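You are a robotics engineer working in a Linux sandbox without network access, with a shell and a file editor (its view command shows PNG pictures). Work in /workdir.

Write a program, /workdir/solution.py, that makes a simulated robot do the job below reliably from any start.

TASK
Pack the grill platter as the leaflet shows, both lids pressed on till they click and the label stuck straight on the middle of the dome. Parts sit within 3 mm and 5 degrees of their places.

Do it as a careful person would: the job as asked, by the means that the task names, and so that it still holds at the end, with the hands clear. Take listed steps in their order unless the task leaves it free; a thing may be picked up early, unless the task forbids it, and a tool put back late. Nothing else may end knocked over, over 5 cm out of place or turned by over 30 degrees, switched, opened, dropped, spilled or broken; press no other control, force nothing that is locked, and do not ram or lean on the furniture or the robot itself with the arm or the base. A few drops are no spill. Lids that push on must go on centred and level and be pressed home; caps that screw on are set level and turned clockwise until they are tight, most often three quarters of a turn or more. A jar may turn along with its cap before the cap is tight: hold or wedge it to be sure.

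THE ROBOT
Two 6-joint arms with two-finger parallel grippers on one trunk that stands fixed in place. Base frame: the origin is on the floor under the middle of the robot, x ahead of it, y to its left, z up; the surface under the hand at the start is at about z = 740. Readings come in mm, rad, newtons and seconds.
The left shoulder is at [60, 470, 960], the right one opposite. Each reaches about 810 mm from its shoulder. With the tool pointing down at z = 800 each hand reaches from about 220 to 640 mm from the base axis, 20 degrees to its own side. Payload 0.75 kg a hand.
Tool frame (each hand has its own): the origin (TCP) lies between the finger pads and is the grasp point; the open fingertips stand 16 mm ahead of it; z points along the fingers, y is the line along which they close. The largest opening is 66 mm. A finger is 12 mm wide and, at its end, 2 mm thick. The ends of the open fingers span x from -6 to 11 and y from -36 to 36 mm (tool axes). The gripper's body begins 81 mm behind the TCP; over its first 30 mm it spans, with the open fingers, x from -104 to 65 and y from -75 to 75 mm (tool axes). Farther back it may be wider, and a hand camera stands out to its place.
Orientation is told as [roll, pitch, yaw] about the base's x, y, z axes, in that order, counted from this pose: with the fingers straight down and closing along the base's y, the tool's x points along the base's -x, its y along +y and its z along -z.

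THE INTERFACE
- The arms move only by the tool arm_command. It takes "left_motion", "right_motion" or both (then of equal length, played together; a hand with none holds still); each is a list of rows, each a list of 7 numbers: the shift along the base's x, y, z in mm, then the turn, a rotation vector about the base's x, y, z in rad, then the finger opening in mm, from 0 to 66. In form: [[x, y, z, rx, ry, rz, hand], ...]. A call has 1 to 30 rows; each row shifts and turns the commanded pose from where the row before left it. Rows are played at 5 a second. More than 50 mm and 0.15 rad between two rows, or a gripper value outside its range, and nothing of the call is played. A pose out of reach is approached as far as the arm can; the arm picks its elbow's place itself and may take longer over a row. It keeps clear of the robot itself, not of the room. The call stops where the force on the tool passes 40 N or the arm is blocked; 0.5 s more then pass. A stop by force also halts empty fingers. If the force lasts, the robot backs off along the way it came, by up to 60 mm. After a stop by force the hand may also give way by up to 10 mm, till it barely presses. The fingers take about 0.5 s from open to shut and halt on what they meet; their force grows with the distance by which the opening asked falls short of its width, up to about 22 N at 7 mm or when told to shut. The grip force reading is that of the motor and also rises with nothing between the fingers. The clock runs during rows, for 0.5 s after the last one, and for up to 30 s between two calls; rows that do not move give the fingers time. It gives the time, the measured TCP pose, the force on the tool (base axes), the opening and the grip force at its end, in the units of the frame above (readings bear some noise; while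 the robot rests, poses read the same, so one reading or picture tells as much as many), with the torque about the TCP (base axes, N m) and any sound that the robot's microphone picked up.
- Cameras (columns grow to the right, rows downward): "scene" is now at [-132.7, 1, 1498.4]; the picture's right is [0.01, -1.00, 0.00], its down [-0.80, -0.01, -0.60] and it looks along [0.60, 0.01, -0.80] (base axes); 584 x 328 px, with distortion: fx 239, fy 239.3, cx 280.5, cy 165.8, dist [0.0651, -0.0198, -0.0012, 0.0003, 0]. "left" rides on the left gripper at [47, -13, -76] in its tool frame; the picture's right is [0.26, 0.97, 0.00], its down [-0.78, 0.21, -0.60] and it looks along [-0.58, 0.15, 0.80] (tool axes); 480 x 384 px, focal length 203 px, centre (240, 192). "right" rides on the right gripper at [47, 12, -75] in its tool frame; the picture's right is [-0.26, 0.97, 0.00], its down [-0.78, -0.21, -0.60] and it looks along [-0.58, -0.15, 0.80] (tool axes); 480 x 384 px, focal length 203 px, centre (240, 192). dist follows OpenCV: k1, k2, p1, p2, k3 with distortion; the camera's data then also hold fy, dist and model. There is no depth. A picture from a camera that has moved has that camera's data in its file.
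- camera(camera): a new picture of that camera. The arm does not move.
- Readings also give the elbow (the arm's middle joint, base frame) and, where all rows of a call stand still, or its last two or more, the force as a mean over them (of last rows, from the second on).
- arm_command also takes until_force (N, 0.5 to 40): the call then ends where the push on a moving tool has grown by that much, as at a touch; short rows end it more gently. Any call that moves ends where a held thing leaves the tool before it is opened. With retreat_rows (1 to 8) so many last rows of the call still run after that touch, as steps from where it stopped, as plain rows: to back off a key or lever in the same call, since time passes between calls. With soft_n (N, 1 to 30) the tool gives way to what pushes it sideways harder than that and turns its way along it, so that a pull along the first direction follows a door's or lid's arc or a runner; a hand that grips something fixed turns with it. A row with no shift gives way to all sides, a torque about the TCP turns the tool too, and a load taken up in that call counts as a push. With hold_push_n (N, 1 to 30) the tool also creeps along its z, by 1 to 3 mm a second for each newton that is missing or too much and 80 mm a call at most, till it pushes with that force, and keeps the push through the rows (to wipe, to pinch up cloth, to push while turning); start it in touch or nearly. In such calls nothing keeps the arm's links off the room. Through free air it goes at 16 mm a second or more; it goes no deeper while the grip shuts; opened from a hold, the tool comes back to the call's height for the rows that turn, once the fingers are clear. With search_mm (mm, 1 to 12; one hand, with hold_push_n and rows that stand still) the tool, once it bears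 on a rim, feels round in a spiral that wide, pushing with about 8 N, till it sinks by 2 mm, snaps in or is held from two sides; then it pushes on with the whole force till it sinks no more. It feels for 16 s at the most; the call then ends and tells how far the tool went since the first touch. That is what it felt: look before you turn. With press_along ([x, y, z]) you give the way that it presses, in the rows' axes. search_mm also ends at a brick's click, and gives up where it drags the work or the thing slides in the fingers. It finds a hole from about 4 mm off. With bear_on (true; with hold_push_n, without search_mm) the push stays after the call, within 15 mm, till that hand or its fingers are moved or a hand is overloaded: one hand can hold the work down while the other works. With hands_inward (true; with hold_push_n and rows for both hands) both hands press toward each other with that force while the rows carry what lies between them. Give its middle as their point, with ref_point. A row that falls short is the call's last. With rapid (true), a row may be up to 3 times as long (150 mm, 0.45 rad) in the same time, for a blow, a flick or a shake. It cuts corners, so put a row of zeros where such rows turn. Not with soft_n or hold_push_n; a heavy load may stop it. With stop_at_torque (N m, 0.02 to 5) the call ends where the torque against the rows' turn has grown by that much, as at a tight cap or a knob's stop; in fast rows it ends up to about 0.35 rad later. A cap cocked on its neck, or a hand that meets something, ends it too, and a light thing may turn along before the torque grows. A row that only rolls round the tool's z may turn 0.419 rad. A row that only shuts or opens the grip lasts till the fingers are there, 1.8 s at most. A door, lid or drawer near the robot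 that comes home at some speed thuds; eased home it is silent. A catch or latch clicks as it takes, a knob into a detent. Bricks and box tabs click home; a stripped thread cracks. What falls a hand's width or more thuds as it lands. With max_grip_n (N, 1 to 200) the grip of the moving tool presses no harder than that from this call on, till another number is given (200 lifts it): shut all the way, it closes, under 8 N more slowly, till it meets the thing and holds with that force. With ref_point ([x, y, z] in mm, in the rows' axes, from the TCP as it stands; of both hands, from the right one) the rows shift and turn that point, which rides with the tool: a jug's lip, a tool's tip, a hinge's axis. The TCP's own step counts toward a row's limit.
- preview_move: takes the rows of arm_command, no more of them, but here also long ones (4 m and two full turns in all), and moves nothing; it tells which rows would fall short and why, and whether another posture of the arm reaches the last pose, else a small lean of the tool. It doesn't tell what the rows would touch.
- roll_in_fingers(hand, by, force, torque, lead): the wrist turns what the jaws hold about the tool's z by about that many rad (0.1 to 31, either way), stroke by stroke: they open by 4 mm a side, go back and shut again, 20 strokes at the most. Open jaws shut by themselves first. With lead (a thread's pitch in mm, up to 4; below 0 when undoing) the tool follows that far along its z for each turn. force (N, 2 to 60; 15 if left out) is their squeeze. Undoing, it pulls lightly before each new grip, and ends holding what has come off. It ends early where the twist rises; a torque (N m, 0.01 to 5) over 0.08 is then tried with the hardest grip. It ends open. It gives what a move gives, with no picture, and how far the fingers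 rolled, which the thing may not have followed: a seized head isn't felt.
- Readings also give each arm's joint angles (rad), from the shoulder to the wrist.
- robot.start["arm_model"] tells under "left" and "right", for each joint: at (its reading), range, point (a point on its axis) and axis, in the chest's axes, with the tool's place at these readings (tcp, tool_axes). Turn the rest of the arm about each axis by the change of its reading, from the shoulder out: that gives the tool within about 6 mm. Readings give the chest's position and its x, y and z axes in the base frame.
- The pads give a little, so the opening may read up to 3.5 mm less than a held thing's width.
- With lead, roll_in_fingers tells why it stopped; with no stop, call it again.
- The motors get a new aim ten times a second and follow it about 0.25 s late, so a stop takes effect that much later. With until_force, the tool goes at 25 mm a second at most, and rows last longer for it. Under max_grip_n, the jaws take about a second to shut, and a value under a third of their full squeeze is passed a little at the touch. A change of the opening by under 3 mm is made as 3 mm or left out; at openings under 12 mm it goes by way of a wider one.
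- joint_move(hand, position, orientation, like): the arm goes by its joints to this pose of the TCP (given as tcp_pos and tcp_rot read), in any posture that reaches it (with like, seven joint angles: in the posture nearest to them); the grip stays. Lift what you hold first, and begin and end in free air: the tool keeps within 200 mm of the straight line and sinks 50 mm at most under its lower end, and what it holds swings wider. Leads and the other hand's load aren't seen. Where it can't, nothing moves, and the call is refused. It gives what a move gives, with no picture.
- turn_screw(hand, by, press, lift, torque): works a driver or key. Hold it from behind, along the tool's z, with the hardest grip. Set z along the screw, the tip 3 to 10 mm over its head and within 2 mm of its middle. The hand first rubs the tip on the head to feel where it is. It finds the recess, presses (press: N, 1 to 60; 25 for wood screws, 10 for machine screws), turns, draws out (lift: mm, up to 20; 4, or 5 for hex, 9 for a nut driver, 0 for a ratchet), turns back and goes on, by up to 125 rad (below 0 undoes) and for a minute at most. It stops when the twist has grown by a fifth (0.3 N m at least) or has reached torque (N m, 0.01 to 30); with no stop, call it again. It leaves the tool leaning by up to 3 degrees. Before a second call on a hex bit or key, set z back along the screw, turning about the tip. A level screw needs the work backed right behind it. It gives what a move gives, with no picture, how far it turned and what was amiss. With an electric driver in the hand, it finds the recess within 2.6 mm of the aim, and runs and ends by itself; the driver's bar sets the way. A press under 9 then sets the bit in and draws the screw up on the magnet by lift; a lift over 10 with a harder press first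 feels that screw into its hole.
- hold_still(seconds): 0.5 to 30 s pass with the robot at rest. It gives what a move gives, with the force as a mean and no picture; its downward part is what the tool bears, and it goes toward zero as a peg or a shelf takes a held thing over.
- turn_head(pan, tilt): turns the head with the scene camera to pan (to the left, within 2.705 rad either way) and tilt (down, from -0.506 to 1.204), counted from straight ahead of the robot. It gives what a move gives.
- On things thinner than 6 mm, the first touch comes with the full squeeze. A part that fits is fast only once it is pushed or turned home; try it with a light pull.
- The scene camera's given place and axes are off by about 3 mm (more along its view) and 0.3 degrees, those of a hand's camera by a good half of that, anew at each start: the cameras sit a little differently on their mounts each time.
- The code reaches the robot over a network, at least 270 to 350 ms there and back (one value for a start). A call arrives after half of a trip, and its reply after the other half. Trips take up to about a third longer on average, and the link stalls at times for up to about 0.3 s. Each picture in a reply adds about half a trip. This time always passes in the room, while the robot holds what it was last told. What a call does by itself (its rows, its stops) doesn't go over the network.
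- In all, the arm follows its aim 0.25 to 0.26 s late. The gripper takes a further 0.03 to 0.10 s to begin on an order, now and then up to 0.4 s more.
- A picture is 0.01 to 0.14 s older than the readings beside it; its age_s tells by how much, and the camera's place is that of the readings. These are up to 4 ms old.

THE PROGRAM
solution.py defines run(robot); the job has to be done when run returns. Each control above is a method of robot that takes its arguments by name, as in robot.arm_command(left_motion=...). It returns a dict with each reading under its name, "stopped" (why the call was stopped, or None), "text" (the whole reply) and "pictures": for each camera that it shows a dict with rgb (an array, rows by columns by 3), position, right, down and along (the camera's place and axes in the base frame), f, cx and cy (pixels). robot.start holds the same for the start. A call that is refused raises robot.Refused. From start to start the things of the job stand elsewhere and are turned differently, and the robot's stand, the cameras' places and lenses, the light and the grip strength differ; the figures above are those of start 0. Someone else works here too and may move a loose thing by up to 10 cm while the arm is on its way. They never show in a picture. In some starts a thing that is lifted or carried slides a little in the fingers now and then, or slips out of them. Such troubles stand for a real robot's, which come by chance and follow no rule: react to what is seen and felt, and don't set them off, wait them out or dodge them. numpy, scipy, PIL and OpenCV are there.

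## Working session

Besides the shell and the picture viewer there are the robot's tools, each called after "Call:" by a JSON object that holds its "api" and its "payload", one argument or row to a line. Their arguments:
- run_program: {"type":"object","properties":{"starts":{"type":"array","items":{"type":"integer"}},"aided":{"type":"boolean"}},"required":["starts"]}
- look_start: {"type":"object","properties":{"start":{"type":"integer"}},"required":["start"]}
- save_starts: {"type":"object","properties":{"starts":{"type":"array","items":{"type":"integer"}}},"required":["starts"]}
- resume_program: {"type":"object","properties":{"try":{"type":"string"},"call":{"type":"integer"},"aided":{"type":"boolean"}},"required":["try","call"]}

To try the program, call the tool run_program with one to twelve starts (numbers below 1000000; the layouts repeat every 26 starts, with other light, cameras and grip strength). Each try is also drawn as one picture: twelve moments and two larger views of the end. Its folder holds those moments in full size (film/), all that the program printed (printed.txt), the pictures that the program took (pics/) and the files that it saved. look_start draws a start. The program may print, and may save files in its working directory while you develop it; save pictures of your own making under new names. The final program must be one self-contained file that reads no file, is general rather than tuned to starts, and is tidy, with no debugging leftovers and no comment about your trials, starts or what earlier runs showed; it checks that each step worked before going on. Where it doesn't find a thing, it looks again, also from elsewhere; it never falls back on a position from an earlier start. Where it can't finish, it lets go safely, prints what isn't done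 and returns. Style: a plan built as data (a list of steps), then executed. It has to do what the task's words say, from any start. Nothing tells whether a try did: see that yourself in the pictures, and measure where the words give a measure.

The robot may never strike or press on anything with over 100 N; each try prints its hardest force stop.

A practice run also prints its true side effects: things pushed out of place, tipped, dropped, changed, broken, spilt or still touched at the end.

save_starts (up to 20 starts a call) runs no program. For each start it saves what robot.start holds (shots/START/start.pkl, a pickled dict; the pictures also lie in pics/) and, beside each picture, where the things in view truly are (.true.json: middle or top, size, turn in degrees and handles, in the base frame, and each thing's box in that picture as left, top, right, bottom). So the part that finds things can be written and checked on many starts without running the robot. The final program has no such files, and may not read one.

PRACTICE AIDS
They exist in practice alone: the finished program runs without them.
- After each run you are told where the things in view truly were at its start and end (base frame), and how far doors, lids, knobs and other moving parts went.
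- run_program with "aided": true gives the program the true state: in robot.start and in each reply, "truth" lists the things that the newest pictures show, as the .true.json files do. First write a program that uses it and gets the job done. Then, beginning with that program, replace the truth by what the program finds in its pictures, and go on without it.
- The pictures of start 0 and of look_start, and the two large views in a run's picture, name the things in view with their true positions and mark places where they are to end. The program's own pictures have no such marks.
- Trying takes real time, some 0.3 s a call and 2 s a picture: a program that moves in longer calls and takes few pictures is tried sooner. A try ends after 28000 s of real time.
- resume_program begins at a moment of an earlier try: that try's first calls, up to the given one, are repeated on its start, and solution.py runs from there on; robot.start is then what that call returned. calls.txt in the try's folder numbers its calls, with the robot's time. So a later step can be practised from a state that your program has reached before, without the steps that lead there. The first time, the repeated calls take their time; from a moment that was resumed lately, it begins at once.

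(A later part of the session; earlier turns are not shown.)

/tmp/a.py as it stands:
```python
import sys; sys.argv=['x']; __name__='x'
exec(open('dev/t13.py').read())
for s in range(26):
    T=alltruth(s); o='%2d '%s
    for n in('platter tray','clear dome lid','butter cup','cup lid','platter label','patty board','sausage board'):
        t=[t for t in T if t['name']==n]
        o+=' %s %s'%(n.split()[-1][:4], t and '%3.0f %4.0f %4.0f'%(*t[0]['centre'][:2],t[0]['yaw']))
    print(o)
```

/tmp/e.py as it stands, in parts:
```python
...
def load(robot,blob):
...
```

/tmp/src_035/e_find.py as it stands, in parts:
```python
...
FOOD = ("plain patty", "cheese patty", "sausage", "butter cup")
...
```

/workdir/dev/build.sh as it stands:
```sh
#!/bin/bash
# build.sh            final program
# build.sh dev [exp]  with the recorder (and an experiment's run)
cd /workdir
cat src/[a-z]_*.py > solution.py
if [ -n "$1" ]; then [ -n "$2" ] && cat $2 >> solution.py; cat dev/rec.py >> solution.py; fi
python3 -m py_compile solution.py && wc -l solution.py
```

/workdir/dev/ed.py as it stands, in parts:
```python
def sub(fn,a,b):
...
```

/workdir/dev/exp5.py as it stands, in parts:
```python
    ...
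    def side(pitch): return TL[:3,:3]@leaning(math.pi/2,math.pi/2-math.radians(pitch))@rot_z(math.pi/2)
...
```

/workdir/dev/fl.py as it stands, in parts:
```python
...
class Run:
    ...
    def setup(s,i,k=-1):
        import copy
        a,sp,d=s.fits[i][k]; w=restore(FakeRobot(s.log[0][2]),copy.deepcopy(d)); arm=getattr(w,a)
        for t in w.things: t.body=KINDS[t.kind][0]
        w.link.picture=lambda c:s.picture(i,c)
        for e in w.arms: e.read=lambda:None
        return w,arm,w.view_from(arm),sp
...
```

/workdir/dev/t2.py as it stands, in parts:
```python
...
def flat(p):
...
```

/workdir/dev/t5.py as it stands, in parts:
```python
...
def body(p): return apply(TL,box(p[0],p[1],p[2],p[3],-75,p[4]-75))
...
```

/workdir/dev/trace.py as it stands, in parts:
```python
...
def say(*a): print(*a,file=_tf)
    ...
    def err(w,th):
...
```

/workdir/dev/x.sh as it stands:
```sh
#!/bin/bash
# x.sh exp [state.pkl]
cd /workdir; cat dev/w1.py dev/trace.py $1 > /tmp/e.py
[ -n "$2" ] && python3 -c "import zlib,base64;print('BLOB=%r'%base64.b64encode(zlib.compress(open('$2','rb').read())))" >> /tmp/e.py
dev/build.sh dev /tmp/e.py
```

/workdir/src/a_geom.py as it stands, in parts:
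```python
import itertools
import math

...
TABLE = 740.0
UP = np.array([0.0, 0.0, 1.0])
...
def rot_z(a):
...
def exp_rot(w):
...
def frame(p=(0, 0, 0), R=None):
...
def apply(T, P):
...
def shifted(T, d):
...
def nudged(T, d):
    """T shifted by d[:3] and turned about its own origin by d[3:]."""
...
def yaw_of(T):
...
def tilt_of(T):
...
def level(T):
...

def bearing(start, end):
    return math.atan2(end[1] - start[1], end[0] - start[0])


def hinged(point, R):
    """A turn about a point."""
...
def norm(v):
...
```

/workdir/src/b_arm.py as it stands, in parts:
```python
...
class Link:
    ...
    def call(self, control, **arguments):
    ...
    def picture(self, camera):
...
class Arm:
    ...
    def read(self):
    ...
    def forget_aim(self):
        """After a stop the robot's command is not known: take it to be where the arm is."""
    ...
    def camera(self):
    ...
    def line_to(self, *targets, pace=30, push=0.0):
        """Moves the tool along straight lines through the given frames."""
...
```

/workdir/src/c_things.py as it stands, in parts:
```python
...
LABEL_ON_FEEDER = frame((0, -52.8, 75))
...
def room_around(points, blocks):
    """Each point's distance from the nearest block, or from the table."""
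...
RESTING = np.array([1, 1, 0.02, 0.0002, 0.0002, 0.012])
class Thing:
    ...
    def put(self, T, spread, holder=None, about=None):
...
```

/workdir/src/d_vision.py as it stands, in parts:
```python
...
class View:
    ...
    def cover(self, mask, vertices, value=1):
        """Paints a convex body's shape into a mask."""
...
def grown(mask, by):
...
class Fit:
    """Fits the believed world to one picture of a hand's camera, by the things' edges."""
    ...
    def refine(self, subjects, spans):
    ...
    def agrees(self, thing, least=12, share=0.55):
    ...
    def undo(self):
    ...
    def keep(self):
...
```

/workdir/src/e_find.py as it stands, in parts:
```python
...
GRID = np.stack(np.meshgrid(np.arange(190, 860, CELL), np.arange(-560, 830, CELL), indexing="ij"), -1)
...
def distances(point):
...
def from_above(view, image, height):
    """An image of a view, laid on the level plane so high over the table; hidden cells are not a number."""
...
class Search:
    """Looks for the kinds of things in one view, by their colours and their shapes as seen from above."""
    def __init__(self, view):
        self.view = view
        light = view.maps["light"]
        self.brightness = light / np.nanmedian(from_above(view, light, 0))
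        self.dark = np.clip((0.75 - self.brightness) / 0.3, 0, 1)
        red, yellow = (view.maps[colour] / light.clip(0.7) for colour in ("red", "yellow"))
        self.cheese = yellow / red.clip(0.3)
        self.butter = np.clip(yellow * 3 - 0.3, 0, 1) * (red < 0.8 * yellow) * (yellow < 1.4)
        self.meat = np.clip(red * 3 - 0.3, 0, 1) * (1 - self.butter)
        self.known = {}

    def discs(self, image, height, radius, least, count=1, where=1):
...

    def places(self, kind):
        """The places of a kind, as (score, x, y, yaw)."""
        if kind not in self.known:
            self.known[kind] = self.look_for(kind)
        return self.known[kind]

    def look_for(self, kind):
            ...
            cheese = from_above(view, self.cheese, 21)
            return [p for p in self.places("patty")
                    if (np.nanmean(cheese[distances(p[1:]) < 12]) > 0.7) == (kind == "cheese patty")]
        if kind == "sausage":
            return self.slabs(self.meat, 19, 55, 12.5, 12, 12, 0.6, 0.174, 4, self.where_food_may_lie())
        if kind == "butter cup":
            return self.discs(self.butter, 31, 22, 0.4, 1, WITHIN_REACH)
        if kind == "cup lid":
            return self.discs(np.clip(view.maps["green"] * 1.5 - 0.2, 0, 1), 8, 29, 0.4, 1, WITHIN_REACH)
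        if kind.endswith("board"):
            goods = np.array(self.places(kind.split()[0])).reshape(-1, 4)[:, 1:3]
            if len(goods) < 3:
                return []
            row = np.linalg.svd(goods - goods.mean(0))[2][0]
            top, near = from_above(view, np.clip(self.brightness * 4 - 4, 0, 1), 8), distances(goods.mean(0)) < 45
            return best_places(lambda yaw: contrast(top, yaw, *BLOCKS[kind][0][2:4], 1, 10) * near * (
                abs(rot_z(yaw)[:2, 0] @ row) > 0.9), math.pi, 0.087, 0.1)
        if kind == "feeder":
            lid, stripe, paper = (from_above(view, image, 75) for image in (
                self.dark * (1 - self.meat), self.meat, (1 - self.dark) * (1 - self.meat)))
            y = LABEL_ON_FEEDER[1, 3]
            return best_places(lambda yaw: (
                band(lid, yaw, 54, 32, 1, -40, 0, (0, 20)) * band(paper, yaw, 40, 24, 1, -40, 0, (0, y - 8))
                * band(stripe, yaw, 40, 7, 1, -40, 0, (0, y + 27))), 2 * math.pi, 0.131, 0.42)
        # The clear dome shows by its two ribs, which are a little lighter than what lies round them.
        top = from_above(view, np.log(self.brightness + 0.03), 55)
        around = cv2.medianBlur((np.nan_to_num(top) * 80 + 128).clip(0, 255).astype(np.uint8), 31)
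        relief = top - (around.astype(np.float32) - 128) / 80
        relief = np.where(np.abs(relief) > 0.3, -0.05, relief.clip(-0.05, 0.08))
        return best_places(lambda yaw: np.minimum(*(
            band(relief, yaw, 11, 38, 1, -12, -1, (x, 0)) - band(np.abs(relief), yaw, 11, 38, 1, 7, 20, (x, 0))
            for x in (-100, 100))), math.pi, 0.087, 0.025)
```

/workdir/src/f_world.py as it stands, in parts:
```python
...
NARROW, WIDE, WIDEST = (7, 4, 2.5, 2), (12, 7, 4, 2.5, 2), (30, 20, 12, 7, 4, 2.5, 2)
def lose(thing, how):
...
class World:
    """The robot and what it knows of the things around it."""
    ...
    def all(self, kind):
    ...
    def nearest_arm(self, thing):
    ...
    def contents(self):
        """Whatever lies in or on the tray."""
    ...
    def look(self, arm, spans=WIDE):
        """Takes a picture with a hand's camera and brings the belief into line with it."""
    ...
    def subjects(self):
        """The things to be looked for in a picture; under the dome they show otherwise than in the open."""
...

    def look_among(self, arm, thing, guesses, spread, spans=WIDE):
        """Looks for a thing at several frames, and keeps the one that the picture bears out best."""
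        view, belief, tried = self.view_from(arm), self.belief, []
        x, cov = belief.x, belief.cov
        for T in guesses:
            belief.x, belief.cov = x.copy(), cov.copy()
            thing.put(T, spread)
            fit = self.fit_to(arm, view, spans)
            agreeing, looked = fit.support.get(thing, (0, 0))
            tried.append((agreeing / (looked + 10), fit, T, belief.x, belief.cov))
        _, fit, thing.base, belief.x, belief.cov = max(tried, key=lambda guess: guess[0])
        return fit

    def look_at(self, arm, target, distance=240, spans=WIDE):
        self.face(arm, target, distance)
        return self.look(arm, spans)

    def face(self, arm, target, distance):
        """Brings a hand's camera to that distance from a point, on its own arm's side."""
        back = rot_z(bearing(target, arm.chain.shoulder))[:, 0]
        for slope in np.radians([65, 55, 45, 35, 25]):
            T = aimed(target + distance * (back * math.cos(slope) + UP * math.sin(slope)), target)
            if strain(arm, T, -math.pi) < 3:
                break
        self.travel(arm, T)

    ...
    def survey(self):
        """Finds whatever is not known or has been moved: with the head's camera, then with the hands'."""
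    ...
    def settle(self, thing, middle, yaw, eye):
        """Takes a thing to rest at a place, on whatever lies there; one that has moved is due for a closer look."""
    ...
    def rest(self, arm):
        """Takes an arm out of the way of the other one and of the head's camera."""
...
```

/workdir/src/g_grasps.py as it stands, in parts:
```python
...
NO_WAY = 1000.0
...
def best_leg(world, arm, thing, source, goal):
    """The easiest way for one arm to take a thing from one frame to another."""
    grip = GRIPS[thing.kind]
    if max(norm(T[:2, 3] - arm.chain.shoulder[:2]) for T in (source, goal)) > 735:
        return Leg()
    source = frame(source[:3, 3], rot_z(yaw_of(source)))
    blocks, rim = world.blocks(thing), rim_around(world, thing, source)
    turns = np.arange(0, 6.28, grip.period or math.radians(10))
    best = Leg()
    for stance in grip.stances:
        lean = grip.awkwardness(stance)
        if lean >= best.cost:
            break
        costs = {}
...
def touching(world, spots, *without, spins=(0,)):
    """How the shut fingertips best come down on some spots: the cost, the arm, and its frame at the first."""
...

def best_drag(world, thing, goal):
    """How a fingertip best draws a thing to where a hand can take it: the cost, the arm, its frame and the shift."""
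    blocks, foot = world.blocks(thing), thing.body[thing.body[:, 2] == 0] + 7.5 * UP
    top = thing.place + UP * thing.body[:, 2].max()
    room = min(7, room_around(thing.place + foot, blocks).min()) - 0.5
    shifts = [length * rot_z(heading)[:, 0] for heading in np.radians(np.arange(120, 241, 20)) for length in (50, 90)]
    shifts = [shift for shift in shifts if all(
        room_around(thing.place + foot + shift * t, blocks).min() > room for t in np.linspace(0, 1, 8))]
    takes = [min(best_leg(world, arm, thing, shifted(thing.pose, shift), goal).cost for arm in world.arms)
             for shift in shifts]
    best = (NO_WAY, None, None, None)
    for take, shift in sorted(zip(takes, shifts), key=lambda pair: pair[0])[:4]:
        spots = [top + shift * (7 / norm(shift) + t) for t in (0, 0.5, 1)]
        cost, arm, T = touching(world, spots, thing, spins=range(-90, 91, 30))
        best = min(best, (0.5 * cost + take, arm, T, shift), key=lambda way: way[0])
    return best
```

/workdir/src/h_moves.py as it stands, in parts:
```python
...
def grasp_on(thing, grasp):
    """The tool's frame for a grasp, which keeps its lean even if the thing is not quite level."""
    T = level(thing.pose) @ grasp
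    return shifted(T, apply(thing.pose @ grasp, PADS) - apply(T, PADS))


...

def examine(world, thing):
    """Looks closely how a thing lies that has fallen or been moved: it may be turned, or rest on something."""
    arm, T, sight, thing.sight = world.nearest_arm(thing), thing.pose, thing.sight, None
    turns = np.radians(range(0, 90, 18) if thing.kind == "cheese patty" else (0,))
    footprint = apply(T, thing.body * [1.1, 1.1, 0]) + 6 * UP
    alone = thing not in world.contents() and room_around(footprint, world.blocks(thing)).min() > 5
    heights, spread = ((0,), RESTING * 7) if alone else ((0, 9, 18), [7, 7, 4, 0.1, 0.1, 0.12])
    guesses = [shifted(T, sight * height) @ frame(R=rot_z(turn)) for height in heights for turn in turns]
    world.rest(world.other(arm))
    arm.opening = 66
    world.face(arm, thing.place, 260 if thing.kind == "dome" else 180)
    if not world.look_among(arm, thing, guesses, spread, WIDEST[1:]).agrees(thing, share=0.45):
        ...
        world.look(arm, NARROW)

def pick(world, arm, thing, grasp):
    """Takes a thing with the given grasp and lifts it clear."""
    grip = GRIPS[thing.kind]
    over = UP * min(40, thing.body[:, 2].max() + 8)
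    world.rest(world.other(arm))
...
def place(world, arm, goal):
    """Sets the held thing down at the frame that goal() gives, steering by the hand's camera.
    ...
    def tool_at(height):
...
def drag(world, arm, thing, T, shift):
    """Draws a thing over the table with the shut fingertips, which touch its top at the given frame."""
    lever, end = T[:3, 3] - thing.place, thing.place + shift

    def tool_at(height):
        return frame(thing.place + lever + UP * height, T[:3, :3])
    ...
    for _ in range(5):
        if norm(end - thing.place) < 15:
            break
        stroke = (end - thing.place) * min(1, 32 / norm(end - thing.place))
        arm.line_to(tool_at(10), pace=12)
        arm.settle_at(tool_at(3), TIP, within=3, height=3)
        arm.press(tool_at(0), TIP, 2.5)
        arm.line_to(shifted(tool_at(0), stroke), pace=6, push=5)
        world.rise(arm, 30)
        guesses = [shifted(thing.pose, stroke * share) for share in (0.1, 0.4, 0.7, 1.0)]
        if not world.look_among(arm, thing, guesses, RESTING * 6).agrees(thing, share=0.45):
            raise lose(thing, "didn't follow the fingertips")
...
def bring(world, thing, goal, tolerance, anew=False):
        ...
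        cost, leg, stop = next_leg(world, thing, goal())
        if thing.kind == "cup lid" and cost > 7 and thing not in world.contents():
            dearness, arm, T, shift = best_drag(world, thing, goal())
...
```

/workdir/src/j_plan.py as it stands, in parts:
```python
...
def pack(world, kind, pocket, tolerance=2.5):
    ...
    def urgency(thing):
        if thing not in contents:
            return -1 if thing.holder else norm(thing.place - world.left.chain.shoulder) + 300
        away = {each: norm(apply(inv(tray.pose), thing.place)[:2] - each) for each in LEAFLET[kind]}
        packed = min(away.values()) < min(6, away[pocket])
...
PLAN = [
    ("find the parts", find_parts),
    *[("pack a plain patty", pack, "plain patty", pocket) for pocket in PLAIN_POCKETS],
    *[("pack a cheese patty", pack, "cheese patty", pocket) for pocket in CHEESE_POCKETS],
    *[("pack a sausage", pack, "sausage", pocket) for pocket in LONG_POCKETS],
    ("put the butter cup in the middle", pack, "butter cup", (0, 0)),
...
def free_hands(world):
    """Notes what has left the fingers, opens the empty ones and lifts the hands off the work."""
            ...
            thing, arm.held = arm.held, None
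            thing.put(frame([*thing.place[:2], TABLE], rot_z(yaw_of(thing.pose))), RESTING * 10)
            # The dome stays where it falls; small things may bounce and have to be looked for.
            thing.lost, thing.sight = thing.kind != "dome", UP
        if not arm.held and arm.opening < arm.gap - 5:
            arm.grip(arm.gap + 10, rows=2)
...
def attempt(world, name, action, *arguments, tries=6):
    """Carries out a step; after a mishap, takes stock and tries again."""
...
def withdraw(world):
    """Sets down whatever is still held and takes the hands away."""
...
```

View /workdir/pics/m.png

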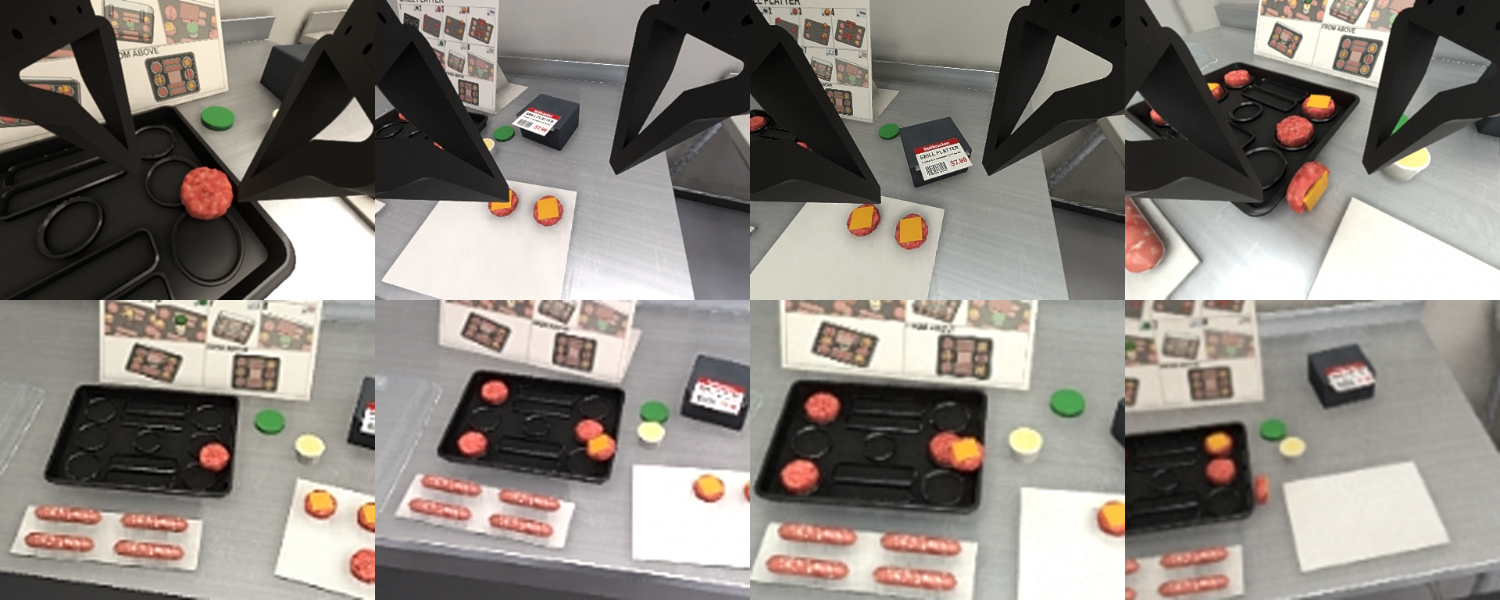

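```bash
cd /workdir; cp -r src dev/src_v1; cat dev/ed.py; cat > /tmp/p.py <<'E'
exec(open('/workdir/dev/ed.py').read())
sub('a_geom.py','import itertools\n','import copy\nimport itertools\n')
sub('a_geom.py','''def bearing(start''','''def righted(T, by=0.1):
    """T with its tilt lessened by up to that angle."""
    axis = np.cross(T[:3, 2], UP)
    return nudged(T, np.r_[0, 0, 0, axis / (norm(axis) + 1e-9) * min(tilt_of(T), by)])


def bearing(start''')
# search
sub('e_find.py','''        self.known = {}
''','''        self.green = np.clip(view.maps["green"] * 1.5 - 0.2, 0, 1)
        self.known = {}
''')
sub('e_find.py','''self.discs(np.clip(view.maps["green"] * 1.5 - 0.2, 0, 1), 8,''','''self.discs(self.green, 8,''')
sub('e_find.py','''            y = LABEL_ON_FEEDER[1, 3]
            return''','''            y = LABEL_ON_FEEDER[1, 3]
            apart = np.all([distances(tray[1:]) > 215 for tray in self.places("tray")], 0)
            return''')
sub('e_find.py','''(0, y + 27))), 2 * math.pi''','''(0, y + 27)) * apart), 2 * math.pi''')
sub('e_find.py','''    def places(self, kind):''','''    def stray(self, thing, others):
        """The middle and lengthwise turn of a patch of a thing's colour near it that is none of the others, if any."""
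        taken = np.zeros_like(self.view.hidden)
        for other in others:
            self.view.cover(taken, apply(other.pose, other.body))
        image = {"butter cup": self.butter, "cup lid": self.green}.get(thing.kind, self.meat) * (1 - grown(taken, 3))
        top = np.nan_to_num(from_above(self.view, image, thing.body[:, 2].max()))
        dense = cv2.GaussianBlur(top * (distances(thing.place) < 130) * (GRID[..., 0] < 690), (0, 0), 3)
        if dense.max() < 0.45:
            return None
        patches = cv2.connectedComponents((dense > 0.4 * dense.max()).astype(np.uint8))[1]
        cells = GRID[patches == patches.flat[dense.argmax()]]
        return cells.mean(0), bearing((0, 0), np.linalg.svd(cells - cells.mean(0), full_matrices=False)[2][0])

    def places(self, kind):''')
# world
s=open('/workdir/src/f_world.py').read(); a=s.index('    def look_among('); b=s.index('    def look_at(')
s=s[:a]+'''    def glance(self, arm, thing):
        """A picture in which to look for a thing: the arm as it stands, and its view, fitted to everything else."""
        thing.lost = True
        view = self.look(arm).view
        thing.lost = False
        return copy.copy(arm), view

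    def choose(self, thing, glances, guesses, spread, spans=WIDE):
        """Fits a thing to the glances from several guesses and keeps the best; tells whether they bear it out."""
        belief, tried = self.belief, []
        x, cov = belief.x, belief.cov
        for T in guesses:
            belief.x, belief.cov = x.copy(), cov.copy()
            thing.put(T, spread)
            support = np.zeros(2)
            for arm, view in glances:
                fit = Fit(arm, view, self.subjects())
                fit.refine([thing], spans)
                fit.keep()
            for arm, view in glances:
                fit = Fit(arm, view, self.subjects())
                fit.refine([thing], spans[-1:])
                fit.undo()
                support += fit.support[thing]
            tried.append((support[0] / (support[1] + 20), T, belief.x, belief.cov))
        share, thing.base, belief.x, belief.cov = max(tried, key=lambda guess: guess[0] - 0.05 * tilt_of(guess[1]))
        return share > 0.38

'''+s[b:]
open('/workdir/src/f_world.py','w').write(s)
sub('f_world.py','''    def face(self, arm, target, distance):
        """Brings a hand's camera to that distance from a point, on its own arm's side."""
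        back = rot_z(bearing(target, arm.chain.shoulder))[:, 0]''','''    def face(self, arm, target, distance, aside=0.0):
        """Brings a hand's camera to that distance from a point, on its own arm's side or that angle round from it."""
        back = rot_z(bearing(target, arm.chain.shoulder) + aside)[:, 0]''')
# grasps
sub('g_grasps.py','source = frame(source[:3, 3], rot_z(yaw_of(source)))','source = righted(source)')
s=open('/workdir/src/g_grasps.py').read(); a=s.index('def best_drag(')
s=s[:a]+'''def best_drag(world, thing, goal):
    """How a fingertip best draws a thing to where a hand can take it: the cost, the arm, its frame and the shift.

    The flat lid is drawn toward the robot; a sausage is rolled aside from behind its top.
    """
    if thing.kind == "sausage":
        headings, lengths, lead = yaw_of(thing.pose) + np.radians([-90, 90]), (16, 22), -4
    else:
        headings, lengths, lead = np.radians(np.arange(120, 241, 20)), (50, 90), 7
    blocks, foot = world.blocks(thing), apply(level(thing.pose), thing.body[thing.body[:, 2] < 4]) + 7.5 * UP
    top = thing.place + UP * thing.body[:, 2].max()
    room = min(7, room_around(foot, blocks).min()) - 0.5
    shifts = [length * rot_z(heading)[:, 0] for heading in headings for length in lengths]
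    shifts = [shift for shift in shifts if all(
        room_around(foot + shift * t, blocks).min() > min(room, 1) for t in np.linspace(0, 1, 8))]
    takes = [min(best_leg(world, arm, thing, shifted(thing.pose, shift), goal).cost for arm in world.arms)
             for shift in shifts]
    best = (NO_WAY, None, None, None)
    for take, shift in sorted(zip(takes, shifts), key=lambda pair: pair[0])[:4]:
        spots = [top + shift * (lead / norm(shift) + t) for t in (0, 0.5, 1)]
        cost, arm, T = touching(world, spots, thing, spins=range(-90, 91, 30))
        best = min(best, (0.5 * cost + take, arm, T, shift), key=lambda way: way[0])
    return best
'''
s=s.replace("> min(room, 1) for t","> room for t").replace("room = min(7, room_around(foot, blocks).min()) - 0.5","room = min(margin, room_around(foot, blocks).min()) - 0.5").replace("headings, lengths, lead = yaw_of(thing.pose) + np.radians([-90, 90]), (16, 22), -4","headings, lengths, lead, margin = yaw_of(thing.pose) + np.radians([-90, 90]), (14, 22), -4, 0").replace("headings, lengths, lead = np.radians(np.arange(120, 241, 20)), (50, 90), 7","headings, lengths, lead, margin = np.radians(np.arange(120, 241, 20)), (50, 90), 7, 7")
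open('/workdir/src/g_grasps.py','w').write(s)
# moves
sub('h_moves.py','''    """The tool's frame for a grasp, which keeps its lean even if the thing is not quite level."""
    T = level(thing.pose) @ grasp''','''    """The tool's frame for a grasp, which doesn't follow a slight tilt of the thing."""
    T = righted(thing.pose) @ grasp''')
s=open('/workdir/src/h_moves.py').read(); a=s.index('def examine('); b=s.index('def pick(')
s=s[:a]+'''def ways_to_lie(world, thing):
    """Guesses at the frame of a thing that has only been seen from afar, and their spread."""
    T, middle = thing.pose, thing.place + UP * thing.body[:, 2].max() / 2
    turns = np.radians(range(0, 90, 18) if thing.kind == "cheese patty" else (0,))
    heights, leans, spread = (0,), [np.zeros(3)], RESTING * 7
    footprint = apply(T, thing.body * [1.3, 1.3, 0]) + 6 * UP
    if thing in world.contents() or room_around(footprint, world.blocks(thing)).min() < 5:
        heights, spread = (0, 9, 18), [7, 7, 5, 0.001 if thing.kind == "sausage" else 0.15, 0.15, 0.15]
        if thing.kind not in ("sausage", "dome"):
            leans += [0.7 * rot_z(heading)[:, 0] for heading in np.radians(range(0, 360, 60))]
    return [shifted(hinged(middle, exp_rot(lean)) @ T, thing.sight * height) @ frame(R=rot_z(turn))
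            for height in heights for lean in leans for turn in turns if height == 9 or not lean.any()], spread


def examine(world, thing):
    """Looks from two sides how a thing lies that has fallen or been moved: it may be turned, or lean on something."""
    arm, glances = world.nearest_arm(thing), []
    others = [other for other in world.things if other is not thing and other.kind in (*FOOD, "cup lid", "label")]
    world.rest(world.other(arm))
    arm.opening = 66
    for aside in (-0.5, 0.5):
        world.face(arm, thing.place, 260 if thing.kind == "dome" else 190, aside)
        glances.append(world.glance(arm, thing))
        patch = thing.kind != "dome" and Search(glances[-1][1]).stray(thing, others)
        if patch:
            world.settle(thing, *patch, arm.camera[:3, 3])
    ground, (guesses, spread), thing.sight = thing.place[2], ways_to_lie(world, thing), None
    if not world.choose(thing, glances[::-1], guesses, spread, WIDEST[1:]):
        raise lose(thing, "can't be made out")
    if tilt_of(thing.pose) < 0.1 and thing.place[2] < ground + 3.5 and thing.kind != "dome":
        thing.put(frame([*thing.place[:2], ground], level(thing.pose)[:3, :3]), RESTING * 3)
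        world.look(arm, NARROW)


'''+s[b:]
open('/workdir/src/h_moves.py','w').write(s)
sub('h_moves.py','over = UP * min(40,','over = righted(thing.pose)[:3, 2] * min(40,')
sub('h_moves.py','''    lever, end = T[:3, 3] - thing.place, thing.place + shift
''','''    lever, end = T[:3, 3] - thing.place, thing.place + shift
    force = 2.5 if thing.kind in FOOD else 5.0
''')
sub('h_moves.py','''        if norm(end - thing.place) < 15:
            break
''','''        if (end - thing.place) @ shift < min(15, 0.4 * norm(shift)) * norm(shift):
            break
''')
sub('h_moves.py','''TIP, 2.5)
        arm.line_to(shifted(tool_at(0), stroke), pace=6, push=5)''','''TIP, force / 2)
        arm.line_to(shifted(tool_at(0), stroke), pace=6, push=force)''')
sub('h_moves.py','''        if not world.look_among(arm, thing, guesses, RESTING * 6).agrees(thing, share=0.45):''','''        if not world.choose(thing, [world.glance(arm, thing)], guesses, RESTING * 6):''')
sub('h_moves.py','''        if thing.kind == "cup lid" and cost > 7 and thing not in world.contents():''','''        lies_flat = thing not in world.contents() and tilt_of(thing.pose) < 0.15
        if lies_flat and cost > {"cup lid": 7, "sausage": NO_WAY / 2}.get(thing.kind, math.inf):''')
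sub('j_plan.py','''        if thing not in contents:
            return -1 if thing.holder else norm(thing.place - world.left.chain.shoulder) + 300
''','''        if thing.holder or thing.sight is not None:
            return -1
        if thing not in contents:
            return norm(thing.place - world.left.chain.shoulder) + 300
''')
sub('j_plan.py','''            thing.put(frame([*thing.place[:2], TABLE], rot_z(yaw_of(thing.pose))), RESTING * 10)
            # The dome stays where it falls; small things may bounce and have to be looked for.
            thing.lost, thing.sight = thing.kind != "dome", UP
''','''            world.settle(thing, thing.place[:2], yaw_of(thing.pose), thing.place + 200 * UP)
''')
E
cd src && python3 /tmp/p.py && cd .. && dev/build.sh; cat dev/w1.py | head -50
```

```text
def sub(fn,a,b):
    fn='/workdir/'+fn; s=open(fn).read(); assert s.count(a)==1,(fn,s.count(a),a); open(fn,'w').write(s.replace(a,b))Traceback (most recent call last):
  File "/tmp/p.py", line 2, in <module>
    sub('a_geom.py','import itertools\n','import copy\nimport itertools\n')
    ~~~^^^^^^^^^^^^^^^^^^^^^^^^^^^^^^^^^^^^^^^^^^^^^^^^^^^^^^^^^^^^^^^^^^^^
  File "<string>", line 2, in sub
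FileNotFoundError: [Errno 2] No such file or directory: '/workdir/a_geom.py'
cat: dev/w1.py: No such file or directory
```

```bash
cd /workdir; sed -i "s/^sub('\([a-j]_\)/sub('src\/\1/" /tmp/p.py; python3 /tmp/p.py && dev/build.sh; cat dev/w1.py | head -40; cat dev/from.py
```

```text
2309 solution.py


KN={'platter tray':'tray','cheese-topped patty':'cheese patty','beef sausage':'sausage','clear dome lid':'dome','platter label':'label','label feeder':'feeder'}
def tpose(t): return frame([t['centre'][0],t['centre'][1],t['foot_top_z'][0]],rot_z(math.radians(t['yaw'])))
def truth_things(w,truth,sp=.4):
    for t in truth:
        k=KN.get(t['name'],t['name']); T=tpose(t)
        if k=='feeder': continue
        if k=='label': k='feeder'; T=T@inv(LABEL_ON_FEEDER)
        th=Thing(k,w.belief); th.put(T,RESTING*sp); w.things.append(th)
def tr(robot,*names):
    for t in robot.truth:
        if any(n in t['name'] for n in names): print('   truth',t['name'],t['centre'],t['size'],t['yaw'],t['tilt'],t['foot_top_z'])
def save(w,fn='state.pkl'):
    """dev only: keep the belief for resume_program"""
    d=dict(x=w.belief.x,cov=w.belief.cov,arms={a.name:{k:v for k,v in a.__dict__.items() if k not in('link','belief','chain','held')} for a in w.arms},chains={a.name:a.chain.__dict__ for a in w.arms},
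      things=[({k:v for k,v in t.__dict__.items() if k not in('belief','holder','body','fixed_to')}|{'fx':t.fixed_to and w.things.index(t.fixed_to)},t.holder and t.holder.name) for t in w.things],held={a.name:a.held and w.things.index(a.held) for a in w.arms})
    d['at']=len(w.link.robot.log)-1
    if fn is None: return d
    pickle.dump(d,open(fn,'wb'))
def load(robot,blob):
    import base64,zlib
    w=restore(robot,pickle.loads(zlib.decompress(base64.b64decode(blob)))); w.link.call('hold_still',seconds=0.5)
    for a in w.arms: a.read()
    return w
def restore(robot,d):
    w=World.__new__(World); w.link=Link(robot); w.belief=Belief(); w.things=[]
    for n in('left','right'):
        a=Arm.__new__(Arm); a.__dict__.update(d['arms'][n]); a.link,a.belief,a.held=w.link,w.belief,None; a.chain=Chain.__new__(Chain); a.chain.__dict__.update(d['chains'][n]); setattr(w,n,a)
    w.arms=(w.left,w.right)
    for dd,holder in d['things']:
        t=Thing(dd['kind'],w.belief); t.__dict__.update(dd); t.holder=holder and getattr(w,holder); w.things.append(t)
    for t in w.things: t.fixed_to=None if t.__dict__.get('fx') is None else w.things[t.fx]
    for a in w.arms:
        if d['held'][a.name] is not None: a.held=w.things[d['held'][a.name]]
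    w.belief.x,w.belief.cov=d['x'],d['cov']
    return w
def run(robot):
    w=load(robot,BLOB); todo=PLAN[K0:K1]
    while todo and attempt(w,*todo[0],tries=TRIES): todo.pop(0)
    withdraw(w); w.link.picture('scene'); print('left',[s[0] for s in todo])
```

```bash
cd /workdir; cat > dev/after.py <<'E'
# after.py run:call .. : builds a program that goes on after the drops at those calls (resume there)
import sys,pickle,zlib,base64,glob,os,re
B={}
for a in sys.argv[1:]:
    r,c=a.split(':'); c=int(c); d='/workdir/runs/'+r; log=pickle.load(open(d+'/log.pkl','rb')); f=open(d+'/fits.pkl','rb'); last=None
    while True:
        try: _,_,s=pickle.load(f)
        except EOFError: break
        if s['at']<c: last=s
    k=[int(m[2]) for m in re.finditer(r'^(\d+) STEP (\d+)',open(d+'/trace.txt').read(),re.M) if int(m[1])<=c][-1]
    t=[e[2]['t'] for e in log[:c+1] if 't' in e[2]][-1]; B[t]=(k,base64.b64encode(zlib.compress(pickle.dumps(last)))); print(a,t,'step',k,last['held'])
open('/tmp/a.py','w').write('BLOBS=%r\n'%B+'''
def run(robot):
    t=robot.hold_still(seconds=0.5)['t']; k,blob=BLOBS[min(BLOBS,key=lambda u:abs(u+1.5-t))]; w=load(robot,blob)
    for a in w.arms:
        if a.held: a.forget_aim(); a.opening=0
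    free_hands(w); w.survey(); n=k+1
    if PLAN[k][1] is pack and PLAN[k][2]=='sausage': n=11
    print('done' if all(attempt(w,*s,tries=4) for s in PLAN[k:n]) else 'FAILED'); withdraw(w); w.link.picture('scene')
''')
os.system('/workdir/dev/x.sh /tmp/a.py')
E
cat >> dev/trace.py <<'E'
def _trace2():
    g=globals(); ex0=examine
    def ex(w,th):
        import time; t=time.process_time()
        try: ex0(w,th)
        finally: say(len(w.link.robot.log)-1,'EXAMINED',th.kind,th.place,'tilt %.0f'%np.degrees(tilt_of(th.pose)),'mid',apply(th.pose,UP*th.body[:,2].max()/2),'%.0fs'%(time.process_time()-t),err(w,th))
    g['examine']=ex
_trace2()
E
tail -22 dev/trace.py | head -14; grep -h DROPPED runs/045_start3[129]/trace.txt | cut -c1-120 | awk '$NF>20'; python3 dev/after.py 045_start28:27 045_start29:196 045_start32:229 045_start39:358 042_start55:254 042_start57:255 042_start54:280 042_start53:379 042_start56:356
```

```text
    def t1(s,*a): t0(s,*a); print('TROUBLE',*a)
    Trouble.__init__=t1
    at0=attempt
    def at1(w,name,*A,**K):
        k=[i for i,s in enumerate(PLAN) if s[0]==name and (A[0] is not pack or s[3]==A[2])][0]; save(w,'state%02d.pkl'%k)
        print(n(w),'STEP',k,name,'t',w.link.readings['t']); return at0(w,name,*A,**K)
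    g['attempt']=at1
    for nm in('peel_label','pass_label','lay_label','press_home'):
        def wrap_(f0,nm):
            def f(w,*A):
                save(w,'state_%s.pkl'%nm); print(n(w),nm.upper(),'t',w.link.readings['t']); return f0(w,*A)
            return f
        g[nm]=wrap_(g[nm],nm)
_trace()
46 DROPPED plain patty row 20 of 68 truth [-19.9 -38.6] z[733.0, 790.0] yaw -25 tilt 36
101 DROPPED plain patty row 12 of 65 truth [-16.7 -43.9] z[743.0, 791.0] yaw -54 tilt 28
134 DROPPED plain patty row 10 of 30 truth [-49.0 -78.4] z[734.0, 794.0] yaw 78 tilt 49
358 DROPPED cheese patty row 25 of 35 truth [  5.5 -62.9] z[734.0, 795.0] yaw -9 tilt 51
2454 solution.py
045_start28:27 84.3 step 1 {'left': 5, 'right': None}
045_start29:196 512.3 step 4 {'left': 10, 'right': None}
045_start32:229 601.3 step 4 {'left': 9, 'right': None}
045_start39:358 967.2 step 6 {'left': None, 'right': 8}
042_start55:254 629.8 step 9 {'left': 11, 'right': None}
042_start57:255 591.7 step 9 {'left': 12, 'right': None}
042_start54:280 692.9 step 9 {'left': 11, 'right': None}
042_start53:379 912.1 step 12 {'left': 16, 'right': None}
042_start56:356 824.6 step 11 {'left': None, 'right': 15}
```

Call:
{"api": "resume_program", "payload": {
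  "try": "045_start28",
  "call": 27,
  "aided": true
}}

```text
start 28: the program ran to its end; ended at 164 s after 33 calls; force stops 0; side effects: none; picture: runs/046_start28/film.png
truly, at the start (base frame, mm): platter tray middle [504.0, 217.0, 753.0], turned -87.0 degrees; plain patty middle [316.0, -80.0, 757.0], turned -98.0 degrees; cheese-topped patty middle [405.0, -93.0, 758.0], turned -98.0 degrees; plain patty middle [304.0, -164.0, 757.0], turned -98.0 degrees; cheese-topped patty middle [393.0, -178.0, 758.0], turned -98.0 degrees; plain patty middle [291.0, -248.0, 757.0], turned -98.0 degrees; cheese-topped patty middle [380.0, -262.0, 758.0], turned -98.0 degrees; beef sausage middle [271.0, 304.0, 759.0], turned -87.0 degrees; beef sausage middle [277.0, 164.0, 759.0], turned -87.0 degrees; beef sausage middle [321.0, 306.0, 759.0], turned -87.0 degrees; beef sausage middle [327.0, 166.0, 759.0], turned -87.0 degrees; butter cup middle [517.0, -72.0, 756.0], turned -85.0 degrees; platter label middle [550.0, -200.0, 815.0], turned -102.0 degrees; cup lid middle [588.0, 1.0, 745.0], turned -96.0 degrees; clear dome lid middle [453.0, 578.0, 771.0], turned -2.0 degrees; patty board middle [348.0, -171.0, 744.0], turned -98.0 degrees
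truly, at the end (base frame, mm): platter tray middle [504.0, 217.0, 753.0], turned -87.0 degrees; plain patty middle [570.0, 323.0, 753.0], turned -91.0 degrees; cheese-topped patty middle [405.0, -93.0, 758.0], turned -98.0 degrees; plain patty middle [304.0, -164.0, 757.0], turned -98.0 degrees; cheese-topped patty middle [393.0, -178.0, 758.0], turned -98.0 degrees; plain patty middle [291.0, -248.0, 757.0], turned -98.0 degrees; cheese-topped patty middle [380.0, -262.0, 758.0], turned -98.0 degrees; beef sausage middle [271.0, 304.0, 759.0], turned -87.0 degrees; beef sausage middle [277.0, 164.0, 759.0], turned -87.0 degrees; beef sausage middle [321.0, 306.0, 759.0], turned -87.0 degrees; beef sausage middle [327.0, 166.0, 759.0], turned -87.0 degrees; butter cup middle [517.0, -72.0, 756.0], turned -85.0 degrees; platter label middle [550.0, -200.0, 815.0], turned -102.0 degrees; cup lid middle [588.0, 1.0, 745.0], turned -96.0 degrees; clear dome lid middle [453.0, 578.0, 771.0], turned -2.0 degrees; sausage board middle [299.0, 235.0, 744.0], turned -87.0 degrees
done
```

Call:
{"api": "resume_program", "payload": {
  "try": "045_start32",
  "call": 229,
  "aided": true
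}}

```text
start 32: the program ran to its end; ended at 696 s after 40 calls; force stops 0; side effects: none; picture: runs/047_start32/film.png
truly, at the start (base frame, mm): platter tray middle [497.0, 217.0, 753.0], turned -87.0 degrees; plain patty middle [314.0, -52.0, 757.0], turned -87.0 degrees; cheese-topped patty middle [404.0, -47.0, 758.0], turned -87.0 degrees; plain patty middle [319.0, -137.0, 757.0], turned -87.0 degrees; cheese-topped patty middle [409.0, -131.0, 758.0], turned -87.0 degrees; plain patty middle [324.0, -221.0, 757.0], turned -87.0 degrees; cheese-topped patty middle [414.0, -216.0, 758.0], turned -87.0 degrees; beef sausage middle [273.0, 263.0, 759.0], turned -88.0 degrees; beef sausage middle [277.0, 123.0, 759.0], turned -88.0 degrees; beef sausage middle [323.0, 265.0, 759.0], turned -88.0 degrees; beef sausage middle [327.0, 125.0, 759.0], turned -88.0 degrees; butter cup middle [521.0, 1.0, 756.0], turned -82.0 degrees; platter label middle [529.0, -236.0, 815.0], turned -55.0 degrees; cup lid middle [633.0, -60.0, 745.0], turned -121.0 degrees; clear dome lid middle [435.0, 571.0, 771.0], turned -5.0 degrees; patty board middle [364.0, -134.0, 744.0], turned -87.0 degrees
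truly, at the end (base frame, mm): platter tray middle [496.0, 221.0, 753.0], turned -86.0 degrees; plain patty middle [559.0, 327.0, 753.0], turned 79.0 degrees; cheese-topped patty middle [489.0, 325.0, 754.0], turned -86.0 degrees; plain patty middle [419.0, 320.0, 753.0], turned 76.0 degrees; cheese-topped patty middle [409.0, -131.0, 758.0], turned -87.0 degrees; plain patty middle [503.0, 117.0, 753.0], turned 75.0 degrees; cheese-topped patty middle [414.0, -216.0, 758.0], turned -87.0 degrees; beef sausage middle [273.0, 263.0, 759.0], turned -88.0 degrees; beef sausage middle [277.0, 123.0, 759.0], turned -88.0 degrees; beef sausage middle [323.0, 265.0, 759.0], turned -88.0 degrees; beef sausage middle [327.0, 125.0, 759.0], turned -88.0 degrees; butter cup middle [521.0, 1.0, 756.0], turned -82.0 degrees; platter label middle [529.0, -236.0, 815.0], turned -55.0 degrees; cup lid middle [633.0, -60.0, 745.0], turned -121.0 degrees; clear dome lid middle [435.0, 571.0, 771.0], turned -5.0 degrees; sausage board middle [300.0, 194.0, 744.0], turned -88.0 degrees
done
```

Call:
{"api": "resume_program", "payload": {
  "try": "045_start39",
  "call": 358,
  "aided": true
}}

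```text
start 39: the program ran to its end; ended at 1102 s after 50 calls; force stops 0; side effects: none; picture: runs/048_start39/film.png
truly, at the start (base frame, mm): platter tray middle [549.0, 156.0, 753.0], turned -91.0 degrees; plain patty middle [359.0, -111.0, 757.0], turned -89.0 degrees; cheese-topped patty middle [449.0, -109.0, 758.0], turned -89.0 degrees; plain patty middle [361.0, -196.0, 757.0], turned -89.0 degrees; cheese-topped patty middle [451.0, -194.0, 758.0], turned -89.0 degrees; plain patty middle [363.0, -281.0, 757.0], turned -89.0 degrees; cheese-topped patty middle [453.0, -279.0, 758.0], turned -89.0 degrees; beef sausage middle [317.0, 242.0, 759.0], turned -92.0 degrees; beef sausage middle [311.0, 102.0, 759.0], turned -92.0 degrees; beef sausage middle [367.0, 240.0, 759.0], turned -92.0 degrees; beef sausage middle [361.0, 100.0, 759.0], turned -92.0 degrees; butter cup middle [565.0, -93.0, 756.0], turned -107.0 degrees; platter label middle [700.0, -239.0, 815.0], turned -82.0 degrees; cup lid middle [644.0, -65.0, 745.0], turned -85.0 degrees; clear dome lid middle [506.0, 506.0, 771.0], turned 14.0 degrees; patty board middle [406.0, -195.0, 744.0], turned -89.0 degrees
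truly, at the end (base frame, mm): platter tray middle [547.0, 158.0, 753.0], turned -91.0 degrees; plain patty middle [620.0, 260.0, 753.0], turned -90.0 degrees; cheese-topped patty middle [550.0, 262.0, 754.0], turned -91.0 degrees; plain patty middle [478.0, 263.0, 753.0], turned 88.0 degrees; cheese-topped patty middle [615.0, 55.0, 754.0], turned -91.0 degrees; plain patty middle [545.0, 54.0, 753.0], turned 89.0 degrees; cheese-topped patty middle [475.0, 54.0, 754.0], turned 89.0 degrees; beef sausage middle [317.0, 242.0, 759.0], turned -92.0 degrees; beef sausage middle [311.0, 102.0, 759.0], turned -92.0 degrees; beef sausage middle [367.0, 240.0, 759.0], turned -92.0 degrees; beef sausage middle [361.0, 100.0, 759.0], turned -92.0 degrees; butter cup middle [565.0, -93.0, 756.0], turned -107.0 degrees; platter label middle [700.0, -239.0, 815.0], turned -82.0 degrees; cup lid middle [644.0, -65.0, 745.0], turned -85.0 degrees; clear dome lid middle [506.0, 506.0, 771.0], turned 14.0 degrees; sausage board middle [339.0, 171.0, 744.0], turned -92.0 degrees
done
```

Call:
{"api": "resume_program", "payload": {
  "try": "042_start57",
  "call": 255,
  "aided": true
}}

```text
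start 57: the program ran to its end; ended at 920 s after 129 calls; force stops 0; side effects: none; picture: runs/049_start57/film.png
truly, at the start (base frame, mm): platter tray middle [521.0, 183.0, 753.0], turned -88.0 degrees; plain patty middle [288.0, -64.0, 757.0], turned -85.0 degrees; cheese-topped patty middle [378.0, -57.0, 758.0], turned -85.0 degrees; plain patty middle [295.0, -149.0, 757.0], turned -85.0 degrees; cheese-topped patty middle [385.0, -142.0, 758.0], turned -85.0 degrees; plain patty middle [302.0, -234.0, 757.0], turned -85.0 degrees; cheese-topped patty middle [392.0, -226.0, 758.0], turned -85.0 degrees; beef sausage middle [279.0, 278.0, 759.0], turned -91.0 degrees; beef sausage middle [277.0, 138.0, 759.0], turned -91.0 degrees; beef sausage middle [329.0, 277.0, 759.0], turned -91.0 degrees; beef sausage middle [327.0, 137.0, 759.0], turned -91.0 degrees; butter cup middle [505.0, -42.0, 756.0], turned -99.0 degrees; platter label middle [667.0, -144.0, 815.0], turned -86.0 degrees; cup lid middle [600.0, -32.0, 745.0], turned -105.0 degrees; clear dome lid middle [439.0, 558.0, 771.0], turned -2.0 degrees; patty board middle [340.0, -145.0, 744.0], turned -85.0 degrees
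truly, at the end (base frame, mm): platter tray middle [518.0, 183.0, 753.0], turned -88.0 degrees; plain patty middle [586.0, 290.0, 753.0], turned -90.0 degrees; cheese-topped patty middle [517.0, 288.0, 754.0], turned -88.0 degrees; plain patty middle [447.0, 284.0, 753.0], turned 91.0 degrees; cheese-topped patty middle [592.0, 81.0, 754.0], turned -89.0 degrees; plain patty middle [521.0, 80.0, 753.0], turned 91.0 degrees; cheese-topped patty middle [452.0, 77.0, 754.0], turned 3.0 degrees; beef sausage middle [605.0, 187.0, 755.0], turned -87.0 degrees; beef sausage middle [569.0, 185.0, 755.0], turned -88.0 degrees; beef sausage middle [434.0, 179.0, 755.0], turned -88.0 degrees; beef sausage middle [467.0, 183.0, 755.0], turned -88.0 degrees; butter cup middle [505.0, -42.0, 756.0], turned -99.0 degrees; platter label middle [667.0, -144.0, 815.0], turned -86.0 degrees; cup lid middle [600.0, -32.0, 745.0], turned -105.0 degrees; clear dome lid middle [439.0, 558.0, 771.0], turned -2.0 degrees; sausage board middle [303.0, 207.0, 744.0], turned -91.0 degrees
Trying to pack a sausage: the sausage let the fingers shut to 30 mm
Trying to pack a sausage: the sausage let the fingers shut to 30 mm
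Trying to pack a sausage: the sausage let the fingers shut to 31 mm
done
```

```bash
cd /workdir
for d in $(ls -d runs/04[6-9]*); do echo == $d; grep -v -e ' look ' -e ' ease ' $d/trace.txt | cut -c1-170 | head -24; done
```

```text
== runs/046_start28
   3 found plain patty [529.2 163.0 743.6] 88 truth [-54.2 -72.0] z[751.0, 769.0] yaw -94 tilt 0
8 STEP 1 pack a plain patty t 99.8
   13 found plain patty [482.1  84.2 743.6] 105 truth [ -7.1   6.8] z[751.0, 769.0] yaw -94 tilt 0
13 EXAMINED plain patty [478.2  91.2 756.4] tilt 6 mid [477.3  90.9 765.1] 1s truth [ -3.2  -0.2] z[751.0, 769.0] yaw -94 tilt 0
13 PICK left plain patty [478.2  91.2 756.4] tilt 11 stretch 0.873
   held gap 48.6 [ -1.6   0.8   3.3] [ -5.1  -3.8   0.7] truth [ -3.9   2.1] z[786.0, 804.0] yaw -94 tilt 0
30 SET plain patty off [  1.5  -0.9  -0.0] truth [ -5.1   3.4] z[744.0, 762.0] yaw -91 tilt 0 | tray truth [ -4.2   3.5] 
== runs/047_start32
   3 found cheese patty [497.5 187.1 743.6] 92 truth [-17.5 -102.1] z[762.0, 787.0] yaw -89 tilt 6
8 STEP 4 pack a cheese patty t 616.7
   10 found cheese patty [494.8  73.3 743.6] -34 truth [-14.8  11.7] z[762.0, 787.0] yaw -89 tilt 6
   12 found cheese patty [480.2  79.3 743.6] -20 truth [ -0.2   5.7] z[762.0, 787.0] yaw -89 tilt 6
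12 EXAMINED cheese patty [475.8  85.9 764.0] tilt 5 mid [475.8  86.7 773.7] 4s truth [  4.2  -0.9] z[762.0, 787.0] yaw -89 tilt 6
12 PICK left cheese patty [475.8  85.9 764.0] tilt 11 stretch 0.872
   held gap 49.1 [ -3.6  -0.7  -1.1] [  4.7  -3.7  -0.1] truth [  4.0  -1.1] z[798.0, 824.0] yaw -89 tilt 6
38 SET cheese patty off [ -1.1   0.4   0.0] truth [  3.5  -1.6] z[744.0, 764.0] yaw -86 tilt 0 | tray truth [  3.1  -1.3] 
== runs/048_start39
   4 found cheese patty [471.4  48.4 743.6] 177 truth [  6.6 -62.4] z[734.0, 795.0] yaw -9 tilt 51
9 STEP 6 pack a cheese patty t 985.6
   12 found cheese patty [481.5 -16.6 740.0] -8 truth [ -3.5   2.6] z[734.0, 795.0] yaw -9 tilt 51
   14 found cheese patty [484.4  -9.7 740.0] 11 truth [ -6.4  -4.3] z[734.0, 795.0] yaw -9 tilt 51
14 EXAMINED cheese patty [479.2  -4.5 756.8] tilt 50 mid [479.0 -12.0 763.1] 4s truth [ -1.2  -9.5] z[734.0, 795.0] yaw -9 tilt 51
14 PICK right cheese patty [479.2  -4.5 756.8] tilt 25 stretch 0.870
   held gap 48.5 [ -1.1   0.8   0.6] [ -2.1   3.9   1.5] truth [ -1.6 -10.2] z[759.0, 820.0] yaw -9 tilt 50
47 SET cheese patty off [ -0.6  -2.0  -0.0] truth [  1.0  -2.2] z[744.0, 764.0] yaw 89 tilt 0 | tray truth [  0.5  -2.9] 
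== runs/049_start57
   3 found sausage [432.8 123.3 743.6] 90 truth [-38.8  -3.3] z[735.0, 768.0] yaw -88 tilt 144
8 STEP 9 pack a sausage t 607.2
   10 found sausage [399.9 125.0 740.0] 92 truth [ -5.9  -5.0] z[735.0, 768.0] yaw -88 tilt 144
   12 found sausage [396.2 122.0 740.0] -88 truth [ -2.2  -2.0] z[735.0, 768.0] yaw -88 tilt 144
13 EXAMINED sausage [401.0 120.7 740.0] tilt 0 mid [401.0 120.7 751.4] 1s truth [ -7.0  -0.7] z[735.0, 768.0] yaw -88 tilt 144
13 PICK left sausage [401.0 120.7 740.0] tilt 15 stretch 0.745
TROUBLE the sausage let the fingers shut to 30 mm
   30 found sausage [394.3 119.5 740.0] 91 truth [ -3.3   0.5] z[735.0, 768.0] yaw -89 tilt 144
   32 found sausage [396.4 125.6 740.0] 92 truth [ -5.4  -5.6] z[735.0, 768.0] yaw -89 tilt 144
   34 found sausage [394.1 123.4 740.0] 92 truth [ -3.1  -3.4] z[735.0, 768.0] yaw -89 tilt 144
35 EXAMINED sausage [398.3 120.6 740.0] tilt 0 mid [398.3 120.6 751.4] 1s truth [ -7.3  -0.6] z[735.0, 768.0] yaw -89 tilt 144
35 PICK left sausage [398.3 120.6 740.0] tilt 15 stretch 0.742
TROUBLE the sausage let the fingers shut to 30 mm
   50 found sausage [392.3 119.5 740.0] 90 truth [ -3.3   0.5] z[735.0, 768.0] yaw -89 tilt 144
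   52 found sausage [395.6 125.5 740.0] 91 truth [ -6.6  -5.5] z[735.0, 768.0] yaw -89 tilt 144
   54 found sausage [393.6 123.3 740.0] -88 truth [ -4.6  -3.3] z[735.0, 768.0] yaw -89 tilt 144
55 EXAMINED sausage [397.9 120.3 740.0] tilt 0 mid [397.9 120.3 751.4] 1s truth [ -8.9  -0.3] z[735.0, 768.0] yaw -89 tilt 144
55 PICK left sausage [397.9 120.3 740.0] tilt 15 stretch 0.742
TROUBLE the sausage let the fingers shut to 31 mm
   73 found sausage [390.2 118.9 740.0] 90 truth [ -3.2   1.1] z[735.0, 768.0] yaw -89 tilt 144
   75 found sausage [393.4 124.6 740.0] 91 truth [ -6.4  -4.6] z[735.0, 768.0] yaw -89 tilt 144
   77 found sausage [393.6 122.2 740.0] -88 truth [ -6.6  -2.2] z[735.0, 768.0] yaw -89 tilt 144
78 EXAMINED sausage [397.5 119.3 740.0] tilt 0 mid [397.5 119.3 751.4] 2s truth [-10.5   0.7] z[735.0, 768.0] yaw -89 tilt 144
78 DRAG left [397.5 119.3 740.0] [-22.0  -0.4   0.0] tilt 0
```

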